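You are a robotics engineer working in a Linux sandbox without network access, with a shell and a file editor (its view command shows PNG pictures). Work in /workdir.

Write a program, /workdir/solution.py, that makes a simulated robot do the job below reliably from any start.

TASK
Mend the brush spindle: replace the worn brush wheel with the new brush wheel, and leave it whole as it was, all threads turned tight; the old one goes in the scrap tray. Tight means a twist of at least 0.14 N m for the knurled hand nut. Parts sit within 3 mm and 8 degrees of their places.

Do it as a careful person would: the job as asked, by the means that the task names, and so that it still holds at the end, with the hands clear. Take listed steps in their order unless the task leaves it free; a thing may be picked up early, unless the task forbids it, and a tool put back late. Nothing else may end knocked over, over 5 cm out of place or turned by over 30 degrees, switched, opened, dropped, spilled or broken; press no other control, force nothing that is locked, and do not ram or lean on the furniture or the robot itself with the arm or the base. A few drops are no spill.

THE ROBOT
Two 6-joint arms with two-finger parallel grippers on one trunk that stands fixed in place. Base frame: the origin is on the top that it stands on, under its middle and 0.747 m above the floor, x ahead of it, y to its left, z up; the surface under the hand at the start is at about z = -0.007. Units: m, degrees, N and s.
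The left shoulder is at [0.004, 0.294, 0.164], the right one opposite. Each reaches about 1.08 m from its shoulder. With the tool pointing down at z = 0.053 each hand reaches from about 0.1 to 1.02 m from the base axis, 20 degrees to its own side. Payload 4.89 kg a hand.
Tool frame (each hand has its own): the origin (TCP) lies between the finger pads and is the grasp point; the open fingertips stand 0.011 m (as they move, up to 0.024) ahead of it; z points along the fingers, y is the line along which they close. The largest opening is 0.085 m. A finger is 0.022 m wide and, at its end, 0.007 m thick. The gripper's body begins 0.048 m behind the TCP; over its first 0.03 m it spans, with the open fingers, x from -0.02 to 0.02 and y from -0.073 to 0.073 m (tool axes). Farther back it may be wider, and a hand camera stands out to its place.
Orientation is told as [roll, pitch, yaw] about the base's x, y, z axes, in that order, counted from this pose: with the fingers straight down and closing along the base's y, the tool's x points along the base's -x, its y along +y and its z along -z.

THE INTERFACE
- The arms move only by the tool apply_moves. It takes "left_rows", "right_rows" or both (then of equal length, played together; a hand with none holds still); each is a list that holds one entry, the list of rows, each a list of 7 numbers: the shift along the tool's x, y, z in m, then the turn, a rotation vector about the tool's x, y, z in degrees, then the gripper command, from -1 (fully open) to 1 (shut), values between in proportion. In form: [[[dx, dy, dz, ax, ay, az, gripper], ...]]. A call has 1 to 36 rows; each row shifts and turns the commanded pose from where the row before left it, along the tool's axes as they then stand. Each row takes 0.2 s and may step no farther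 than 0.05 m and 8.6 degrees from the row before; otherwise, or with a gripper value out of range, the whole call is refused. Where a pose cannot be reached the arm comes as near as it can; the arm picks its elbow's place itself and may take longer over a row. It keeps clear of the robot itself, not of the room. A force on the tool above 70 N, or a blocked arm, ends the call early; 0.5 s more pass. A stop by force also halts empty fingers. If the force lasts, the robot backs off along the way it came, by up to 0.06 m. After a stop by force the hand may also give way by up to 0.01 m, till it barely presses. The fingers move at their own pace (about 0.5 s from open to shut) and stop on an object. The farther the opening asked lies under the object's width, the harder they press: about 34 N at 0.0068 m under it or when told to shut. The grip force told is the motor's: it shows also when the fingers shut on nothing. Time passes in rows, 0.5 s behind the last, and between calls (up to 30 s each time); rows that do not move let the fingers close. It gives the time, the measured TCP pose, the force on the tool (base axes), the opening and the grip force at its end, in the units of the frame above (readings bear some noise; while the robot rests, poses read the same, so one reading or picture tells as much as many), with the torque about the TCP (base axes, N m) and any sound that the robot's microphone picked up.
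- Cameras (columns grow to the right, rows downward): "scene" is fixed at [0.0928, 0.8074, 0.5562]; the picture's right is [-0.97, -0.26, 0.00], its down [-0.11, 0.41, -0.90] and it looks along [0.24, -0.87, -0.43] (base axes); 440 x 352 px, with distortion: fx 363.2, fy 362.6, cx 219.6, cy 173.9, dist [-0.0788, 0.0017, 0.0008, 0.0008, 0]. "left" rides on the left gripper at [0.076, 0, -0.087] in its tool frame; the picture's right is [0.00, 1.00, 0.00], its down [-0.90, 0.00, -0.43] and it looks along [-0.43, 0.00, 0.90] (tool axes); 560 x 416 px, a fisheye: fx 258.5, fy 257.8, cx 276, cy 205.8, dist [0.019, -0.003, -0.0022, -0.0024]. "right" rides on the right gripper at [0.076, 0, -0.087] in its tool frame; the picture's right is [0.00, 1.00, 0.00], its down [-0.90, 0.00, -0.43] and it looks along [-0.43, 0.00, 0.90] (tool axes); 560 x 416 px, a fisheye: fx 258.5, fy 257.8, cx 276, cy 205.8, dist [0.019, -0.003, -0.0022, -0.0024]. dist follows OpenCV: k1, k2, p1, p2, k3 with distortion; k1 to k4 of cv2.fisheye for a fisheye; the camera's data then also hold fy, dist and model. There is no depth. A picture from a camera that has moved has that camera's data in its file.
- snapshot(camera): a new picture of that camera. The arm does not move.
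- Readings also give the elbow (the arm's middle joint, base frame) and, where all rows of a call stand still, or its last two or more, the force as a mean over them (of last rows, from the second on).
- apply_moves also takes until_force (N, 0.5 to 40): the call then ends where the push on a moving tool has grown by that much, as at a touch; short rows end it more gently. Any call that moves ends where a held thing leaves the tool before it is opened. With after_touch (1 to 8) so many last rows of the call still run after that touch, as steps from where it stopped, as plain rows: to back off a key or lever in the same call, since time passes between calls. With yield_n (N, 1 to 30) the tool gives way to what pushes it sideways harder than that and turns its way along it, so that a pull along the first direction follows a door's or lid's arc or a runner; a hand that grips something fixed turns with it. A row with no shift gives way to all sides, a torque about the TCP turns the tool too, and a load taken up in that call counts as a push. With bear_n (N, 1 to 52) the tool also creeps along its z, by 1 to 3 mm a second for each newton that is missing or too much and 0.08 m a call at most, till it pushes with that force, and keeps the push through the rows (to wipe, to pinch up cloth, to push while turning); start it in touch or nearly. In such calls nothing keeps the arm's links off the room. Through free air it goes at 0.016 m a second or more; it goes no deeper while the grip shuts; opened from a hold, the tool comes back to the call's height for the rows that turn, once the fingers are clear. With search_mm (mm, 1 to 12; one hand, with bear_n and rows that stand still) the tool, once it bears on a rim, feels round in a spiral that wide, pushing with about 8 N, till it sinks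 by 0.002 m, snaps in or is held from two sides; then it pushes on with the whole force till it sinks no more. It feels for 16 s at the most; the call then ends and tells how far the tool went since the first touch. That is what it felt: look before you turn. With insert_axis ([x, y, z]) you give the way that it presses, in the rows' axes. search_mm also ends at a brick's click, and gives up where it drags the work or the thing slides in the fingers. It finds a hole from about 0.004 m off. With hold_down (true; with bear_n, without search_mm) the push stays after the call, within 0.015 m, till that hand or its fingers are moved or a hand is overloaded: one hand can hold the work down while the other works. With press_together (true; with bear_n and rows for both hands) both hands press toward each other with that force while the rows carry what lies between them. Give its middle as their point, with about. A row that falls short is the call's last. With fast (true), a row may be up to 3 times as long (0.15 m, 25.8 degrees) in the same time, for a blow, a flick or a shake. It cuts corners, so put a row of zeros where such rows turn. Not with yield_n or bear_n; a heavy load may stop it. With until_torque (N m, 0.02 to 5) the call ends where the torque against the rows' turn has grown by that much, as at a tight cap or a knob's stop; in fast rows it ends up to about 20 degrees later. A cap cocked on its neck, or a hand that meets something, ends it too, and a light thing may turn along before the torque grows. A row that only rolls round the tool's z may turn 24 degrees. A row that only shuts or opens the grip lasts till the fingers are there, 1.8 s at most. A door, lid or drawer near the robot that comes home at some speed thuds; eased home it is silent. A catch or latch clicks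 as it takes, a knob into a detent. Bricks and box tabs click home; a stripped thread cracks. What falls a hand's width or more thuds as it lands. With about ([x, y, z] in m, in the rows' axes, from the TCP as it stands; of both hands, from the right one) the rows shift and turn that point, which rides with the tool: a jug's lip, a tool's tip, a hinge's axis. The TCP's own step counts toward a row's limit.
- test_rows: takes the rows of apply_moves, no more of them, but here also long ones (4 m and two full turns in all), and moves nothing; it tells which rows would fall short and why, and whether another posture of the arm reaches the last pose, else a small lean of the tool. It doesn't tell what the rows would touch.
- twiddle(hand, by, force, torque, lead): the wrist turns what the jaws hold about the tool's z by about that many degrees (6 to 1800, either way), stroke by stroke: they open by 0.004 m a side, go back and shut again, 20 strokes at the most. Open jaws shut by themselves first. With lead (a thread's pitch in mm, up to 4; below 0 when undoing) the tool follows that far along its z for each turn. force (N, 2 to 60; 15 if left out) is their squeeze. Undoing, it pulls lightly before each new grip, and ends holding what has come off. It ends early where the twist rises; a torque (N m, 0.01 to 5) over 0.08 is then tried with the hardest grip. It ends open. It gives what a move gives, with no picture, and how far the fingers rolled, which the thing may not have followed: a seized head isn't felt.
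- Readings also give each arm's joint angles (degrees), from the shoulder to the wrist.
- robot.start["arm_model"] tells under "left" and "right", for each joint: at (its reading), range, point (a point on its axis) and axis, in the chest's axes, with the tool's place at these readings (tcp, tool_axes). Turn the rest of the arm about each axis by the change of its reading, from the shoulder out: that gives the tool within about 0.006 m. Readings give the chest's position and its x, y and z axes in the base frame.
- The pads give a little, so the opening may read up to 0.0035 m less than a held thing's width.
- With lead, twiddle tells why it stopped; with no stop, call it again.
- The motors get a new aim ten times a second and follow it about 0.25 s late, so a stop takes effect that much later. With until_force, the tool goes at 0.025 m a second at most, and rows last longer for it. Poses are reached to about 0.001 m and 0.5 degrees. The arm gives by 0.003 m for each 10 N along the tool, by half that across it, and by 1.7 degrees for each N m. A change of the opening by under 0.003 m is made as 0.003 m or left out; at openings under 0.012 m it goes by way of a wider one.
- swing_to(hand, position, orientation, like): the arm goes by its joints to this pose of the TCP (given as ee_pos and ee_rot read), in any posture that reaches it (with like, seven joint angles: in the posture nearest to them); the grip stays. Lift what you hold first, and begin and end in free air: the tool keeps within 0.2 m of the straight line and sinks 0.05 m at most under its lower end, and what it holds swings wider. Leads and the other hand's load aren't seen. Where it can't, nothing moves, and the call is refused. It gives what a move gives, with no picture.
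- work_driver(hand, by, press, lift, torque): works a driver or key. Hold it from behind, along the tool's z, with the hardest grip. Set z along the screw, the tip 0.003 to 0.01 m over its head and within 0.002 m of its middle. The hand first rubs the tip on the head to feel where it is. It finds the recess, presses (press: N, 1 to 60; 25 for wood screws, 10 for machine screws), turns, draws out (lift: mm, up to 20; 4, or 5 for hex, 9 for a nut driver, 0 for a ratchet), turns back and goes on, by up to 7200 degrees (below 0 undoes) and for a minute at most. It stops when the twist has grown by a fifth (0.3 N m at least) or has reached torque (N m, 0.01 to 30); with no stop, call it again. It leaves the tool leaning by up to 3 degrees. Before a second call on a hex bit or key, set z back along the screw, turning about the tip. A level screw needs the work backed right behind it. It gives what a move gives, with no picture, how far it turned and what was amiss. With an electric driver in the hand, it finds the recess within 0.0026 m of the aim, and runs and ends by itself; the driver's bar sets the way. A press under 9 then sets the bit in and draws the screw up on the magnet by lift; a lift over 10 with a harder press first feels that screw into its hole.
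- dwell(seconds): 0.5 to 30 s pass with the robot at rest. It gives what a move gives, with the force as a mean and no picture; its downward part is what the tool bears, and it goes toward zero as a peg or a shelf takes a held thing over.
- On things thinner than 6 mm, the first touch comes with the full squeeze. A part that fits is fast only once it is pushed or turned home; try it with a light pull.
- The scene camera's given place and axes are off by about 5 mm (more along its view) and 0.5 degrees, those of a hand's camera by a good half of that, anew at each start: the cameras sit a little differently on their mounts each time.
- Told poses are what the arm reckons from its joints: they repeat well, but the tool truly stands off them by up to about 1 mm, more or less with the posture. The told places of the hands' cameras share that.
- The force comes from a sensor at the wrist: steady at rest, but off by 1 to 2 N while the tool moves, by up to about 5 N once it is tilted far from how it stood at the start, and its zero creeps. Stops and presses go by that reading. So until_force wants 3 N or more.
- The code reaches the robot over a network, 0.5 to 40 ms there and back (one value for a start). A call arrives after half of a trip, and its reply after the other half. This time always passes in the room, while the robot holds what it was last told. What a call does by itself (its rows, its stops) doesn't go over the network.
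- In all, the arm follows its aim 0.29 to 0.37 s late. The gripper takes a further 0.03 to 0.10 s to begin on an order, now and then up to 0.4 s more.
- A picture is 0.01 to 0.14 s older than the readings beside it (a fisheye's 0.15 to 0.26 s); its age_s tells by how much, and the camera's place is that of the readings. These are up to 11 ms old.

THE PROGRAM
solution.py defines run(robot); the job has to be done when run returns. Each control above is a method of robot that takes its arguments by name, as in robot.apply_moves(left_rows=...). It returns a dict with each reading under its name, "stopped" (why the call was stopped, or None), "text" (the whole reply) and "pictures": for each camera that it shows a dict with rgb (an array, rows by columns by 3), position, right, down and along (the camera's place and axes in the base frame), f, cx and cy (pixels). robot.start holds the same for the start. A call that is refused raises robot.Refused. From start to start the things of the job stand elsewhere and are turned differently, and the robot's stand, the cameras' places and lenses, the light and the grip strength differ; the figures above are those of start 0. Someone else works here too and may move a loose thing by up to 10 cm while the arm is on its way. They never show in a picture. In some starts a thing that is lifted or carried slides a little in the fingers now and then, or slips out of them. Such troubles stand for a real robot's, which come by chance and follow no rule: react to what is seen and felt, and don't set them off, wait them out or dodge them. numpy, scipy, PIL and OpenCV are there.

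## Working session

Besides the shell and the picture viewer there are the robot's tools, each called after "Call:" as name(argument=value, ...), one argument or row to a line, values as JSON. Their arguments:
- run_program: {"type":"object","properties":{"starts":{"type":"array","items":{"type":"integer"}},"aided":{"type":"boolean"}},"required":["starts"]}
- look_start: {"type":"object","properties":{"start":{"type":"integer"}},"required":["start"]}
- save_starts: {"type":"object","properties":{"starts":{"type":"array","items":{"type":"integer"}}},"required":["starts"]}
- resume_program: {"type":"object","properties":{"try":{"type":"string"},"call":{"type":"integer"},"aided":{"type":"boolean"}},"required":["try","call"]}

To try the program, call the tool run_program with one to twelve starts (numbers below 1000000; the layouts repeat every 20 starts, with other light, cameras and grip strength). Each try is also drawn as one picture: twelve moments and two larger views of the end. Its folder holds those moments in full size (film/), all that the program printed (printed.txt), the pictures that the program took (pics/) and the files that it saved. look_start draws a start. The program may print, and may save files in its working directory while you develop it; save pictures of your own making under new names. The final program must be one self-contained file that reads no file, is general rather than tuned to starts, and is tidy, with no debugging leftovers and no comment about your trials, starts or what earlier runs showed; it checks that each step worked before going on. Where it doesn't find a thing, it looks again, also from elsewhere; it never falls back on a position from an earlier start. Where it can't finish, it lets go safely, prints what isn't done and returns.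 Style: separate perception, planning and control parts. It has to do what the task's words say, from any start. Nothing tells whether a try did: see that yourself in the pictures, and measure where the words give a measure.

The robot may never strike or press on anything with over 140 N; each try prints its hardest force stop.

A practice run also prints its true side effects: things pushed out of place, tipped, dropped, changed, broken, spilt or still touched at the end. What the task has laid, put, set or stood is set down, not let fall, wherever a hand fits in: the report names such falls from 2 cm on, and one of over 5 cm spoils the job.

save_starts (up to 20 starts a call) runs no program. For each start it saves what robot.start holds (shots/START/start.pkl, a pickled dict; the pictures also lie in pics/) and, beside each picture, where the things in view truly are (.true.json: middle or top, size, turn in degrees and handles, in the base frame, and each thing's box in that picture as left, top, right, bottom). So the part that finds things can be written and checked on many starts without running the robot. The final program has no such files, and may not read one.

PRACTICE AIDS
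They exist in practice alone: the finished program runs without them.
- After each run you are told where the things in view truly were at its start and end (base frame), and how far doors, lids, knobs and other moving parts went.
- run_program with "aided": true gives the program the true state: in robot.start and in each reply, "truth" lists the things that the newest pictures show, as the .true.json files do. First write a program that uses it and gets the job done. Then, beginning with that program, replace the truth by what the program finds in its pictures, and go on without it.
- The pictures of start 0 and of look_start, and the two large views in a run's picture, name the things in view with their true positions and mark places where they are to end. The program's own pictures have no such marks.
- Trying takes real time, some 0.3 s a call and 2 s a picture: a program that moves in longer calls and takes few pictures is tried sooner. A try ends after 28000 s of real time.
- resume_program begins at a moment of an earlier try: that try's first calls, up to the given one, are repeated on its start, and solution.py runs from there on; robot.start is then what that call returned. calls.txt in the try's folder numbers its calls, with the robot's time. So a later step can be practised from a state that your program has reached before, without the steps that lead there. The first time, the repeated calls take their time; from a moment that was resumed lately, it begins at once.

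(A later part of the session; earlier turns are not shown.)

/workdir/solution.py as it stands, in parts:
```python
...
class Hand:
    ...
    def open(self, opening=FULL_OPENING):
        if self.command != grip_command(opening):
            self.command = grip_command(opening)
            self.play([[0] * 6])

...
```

View /workdir/runs/064_start118/film.png

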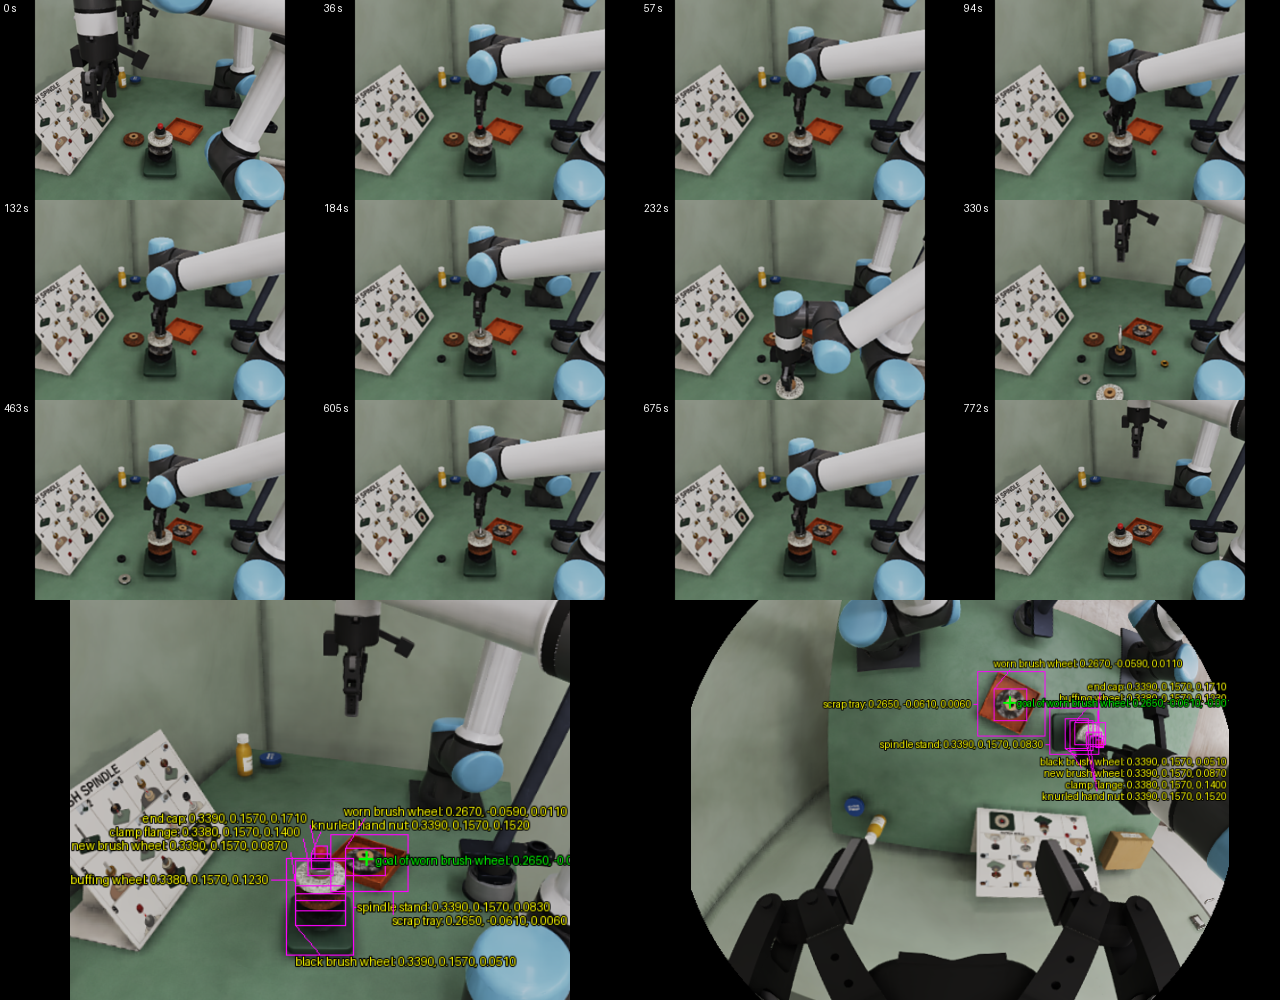

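View /workdir/runs/064_start125/film.png

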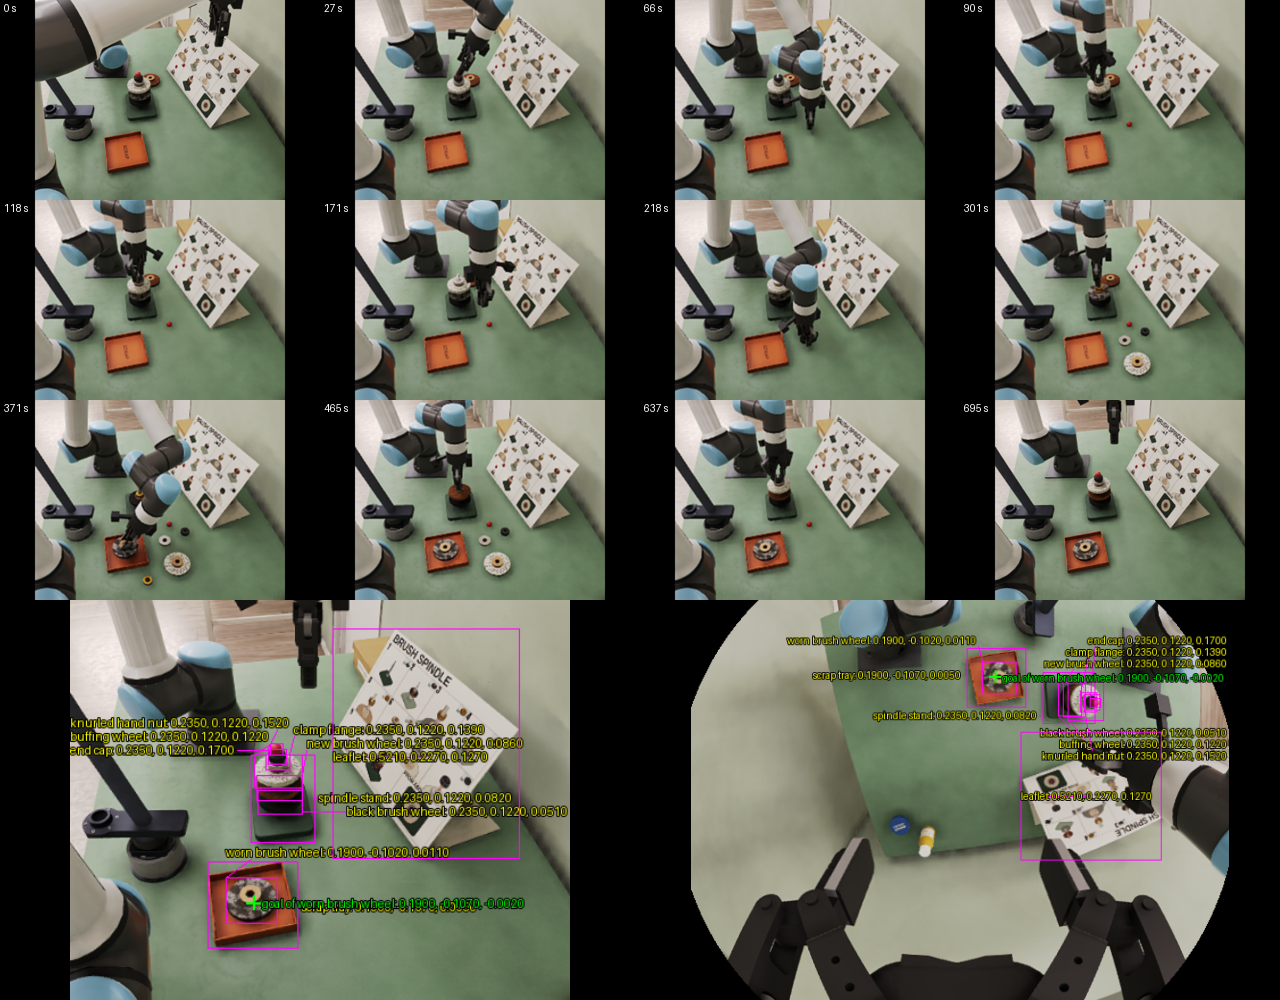

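```bash
cd /workdir && grep -n -i "tight" solution.py; sed -n 1615,1702p solution.py; ls runs/064_start116/film; python3 - <<'E'
import glob
from PIL import Image, ImageDraw
W=Image.new('RGB',(440*4,352*3))
for i,s in enumerate(range(116,126)):
    fs=sorted(glob.glob(f'runs/064_start{s}/film/*'))
    fs=[f for f in fs if f.endswith(('png','jpg')) and Image.open(f).size==(440,352)] or fs
    im=Image.open(fs[-1]).convert('RGB').resize((440,352)); ImageDraw.Draw(im).text((5,5),f"{s} {fs[-1].split('/')[-1]}",fill='yellow')
    W.paste(im,(440*(i%4),352*(i//4)))
W.save('dev/ends_064.png')
E
cmp solution.py runs/064_start125/solution.py && echo delivered-equals-run
```

```text
1150:TIGHT = 0.30               # N m; the task asks for 0.14
1173:        yield "screw the hand nut tight", self.fit_nut
1650:            if hand.roll(STROKE, PITCH * STROKE / 360, until_torque=0.09) and self.tighten():
1656:            raise Trouble("the hand nut did not come tight")
1662:    def tighten(self):
1666:            hand.roll(4.0 if hand.read("ft_torque")[2] < 0.6 * TIGHT else 1.0)
1668:            if hand.read("ft_torque")[2] > TIGHT:
1670:                if hand.read("ft_torque")[2] > 0.9 * TIGHT:
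            self.pick_up(part)
            self.bring_over_pin()
        yaw = hand.pose.yaw
        for along, across, twist in NUDGES:
            if twist and not part.keyed:
                continue
            if along or across or twist:
                foot = bench.spindle + turn(yaw * UP) @ (along, across, self.held_height + 0.004)
                hand.feel(hand.pose.shifted(0.004 * UP), PUSH)
                hand.feel(self.hold.pose(foot, yaw + twist), TOUCH)
            if self.slide_down(depth):
                return
            if self.held_height < SHAFT_TOP - 0.008:
                break
        if part is not CAP and self.held_height < depth + SLIDE:
            self.leave_on_spindle()
            raise Trouble(f"the {part.name} stopped short or slid, and needs a new grip")
        raise Trouble(f"the {part.name} did not go down the shaft")

    def fit(self, part):
        self.thread_on(part, part.seat)
        self.leave_on_spindle()

    def fit_spacer_and_wheel(self):
        """A spacer that clings under the wheel goes on with it; the wheel's height proves it."""
        bench = self.bench
        if not bench.stands_on_spacer(BUFFING) and BUFFING not in bench.stack:
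            self.fit(SPACER)
        self.fit(BUFFING)

    def fit_nut(self):
        hand = self.hand
        self.thread_on(NUT, THREAD_TOP)
        for stroke in range(12):
            self.regrip_nut(ROLL_LIMIT)
            if hand.roll(STROKE, PITCH * STROKE / 360, until_torque=0.09) and self.tighten():
                break
            if stroke == 0 and not self.resists_pull():
                self.lift_off()
                raise Trouble("the hand nut did not take its thread")
        else:
            raise Trouble("the hand nut did not come tight")
        if self.held_height > NUT.seat + 0.003:
            self.unscrew()
            raise Trouble("the hand nut jammed above its seat")
        self.leave_on_spindle()

    def tighten(self):
        """Turn on in small steps as far as the wrist can; True once the twist is reached."""
        hand = self.hand
        while hand.last_joint > -ROLL_LIMIT:
            hand.roll(4.0 if hand.read("ft_torque")[2] < 0.6 * TIGHT else 1.0)
            self.check_hold()
            if hand.read("ft_torque")[2] > TIGHT:
                hand.rest()
                if hand.read("ft_torque")[2] > 0.9 * TIGHT:
                    return True
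        return False

    def fit_cap(self):
        """Set the cap on the pin, then press on it with the shut fingers till it snaps."""
        hand = self.hand
        hand.sounds = ""
        self.thread_on(CAP, CAP.seat + 0.002)
        self.leave_on_spindle()
        top = replace(hand.pose, tcp=self.bench.seat(CAP) + ON_CAP * UP)
        hand.open(0.0)
        hand.move(top.shifted(0.006 * UP))
        for force in (15, 25, 40):
            hand.feel(top.shifted(-0.02 * UP), force, CREEP)
            if "snap" in hand.sounds:
                break
        hand.move(top.shifted(0.1 * UP))
        hand.open()
        if "snap" not in hand.sounds:
            self.fetch(CAP)
            raise Trouble("the end cap did not snap on")


def run(robot):
    job = Job(robot)
    steps = list(job.steps())
    for index, (name, step) in enumerate(steps):
        if not job.attempt(step):
            job.give_up()
            print("Not done: " + "; ".join(name for name, _ in steps[index:]))
            return
    print("The spindle is mended and the worn wheel lies in the scrap tray.")
00_0s.png
01_23s.png
02_62s.png
03_85s.png
04_126s.png
05_158s.png
06_231s.png
07_289s.png
08_415s.png
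09_513s.png
10_674s.png
11_725s.png
delivered-equals-run
```

View /workdir/dev/ends_064.png

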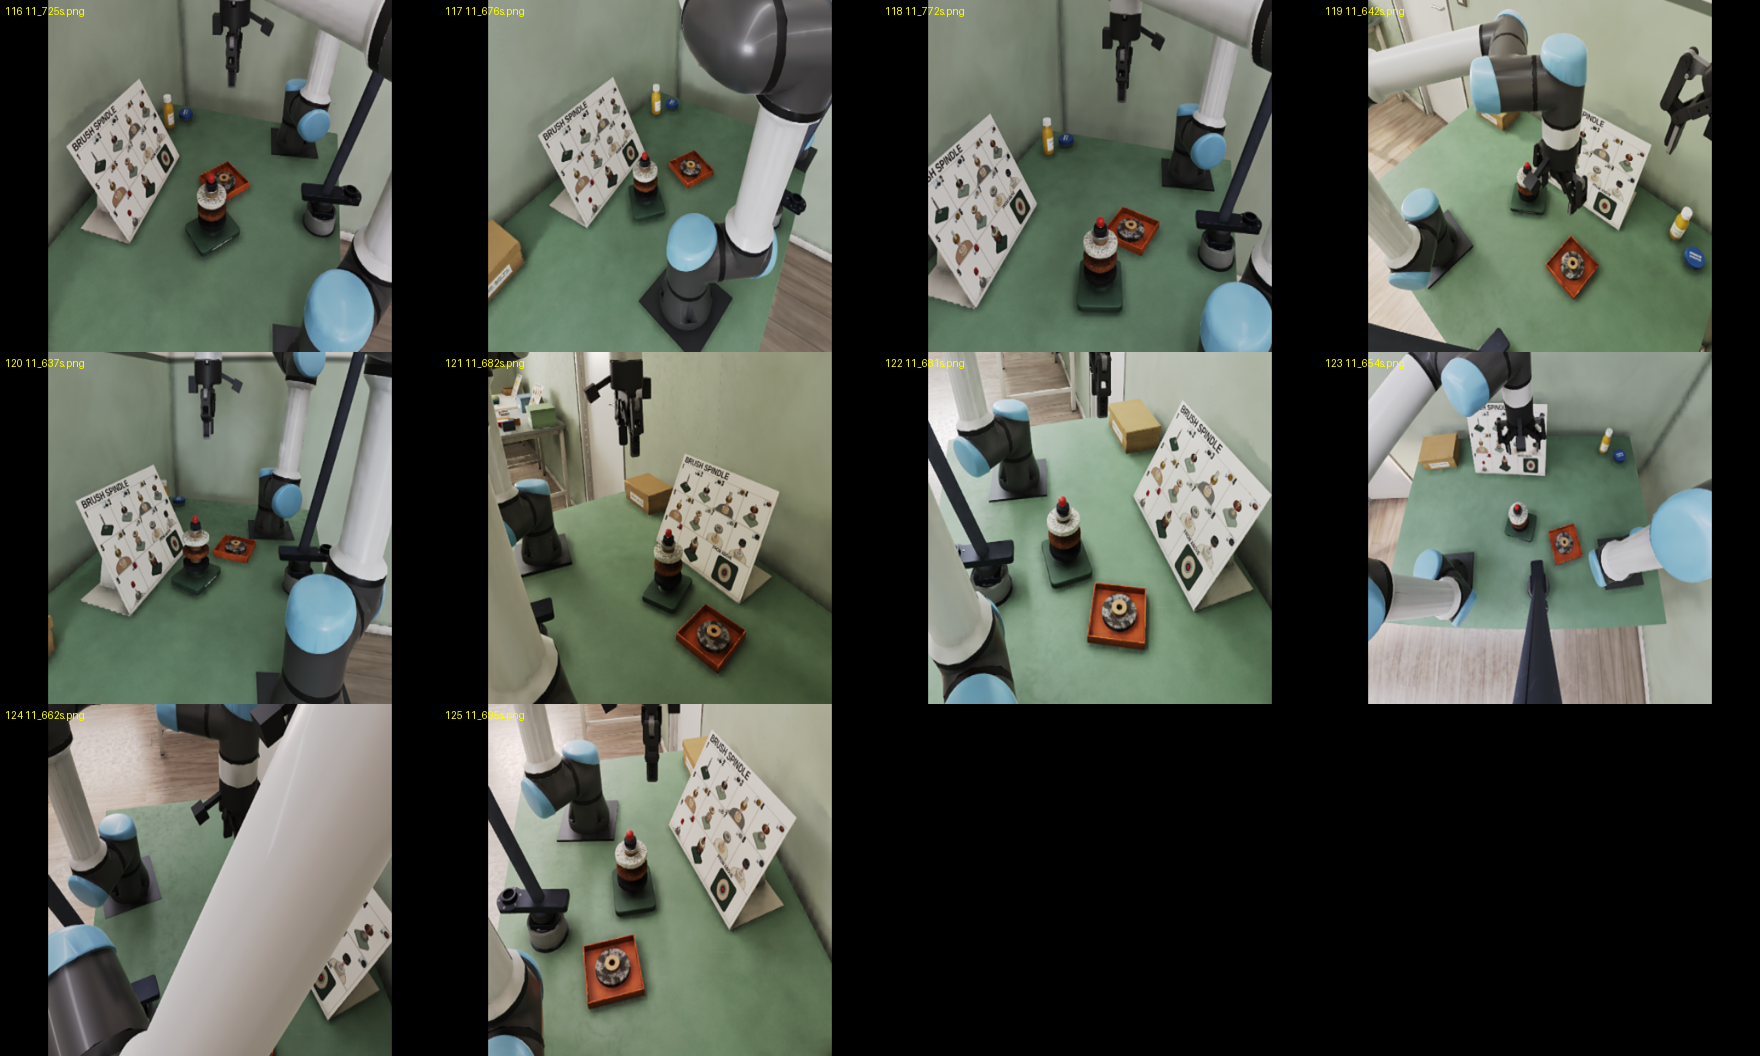

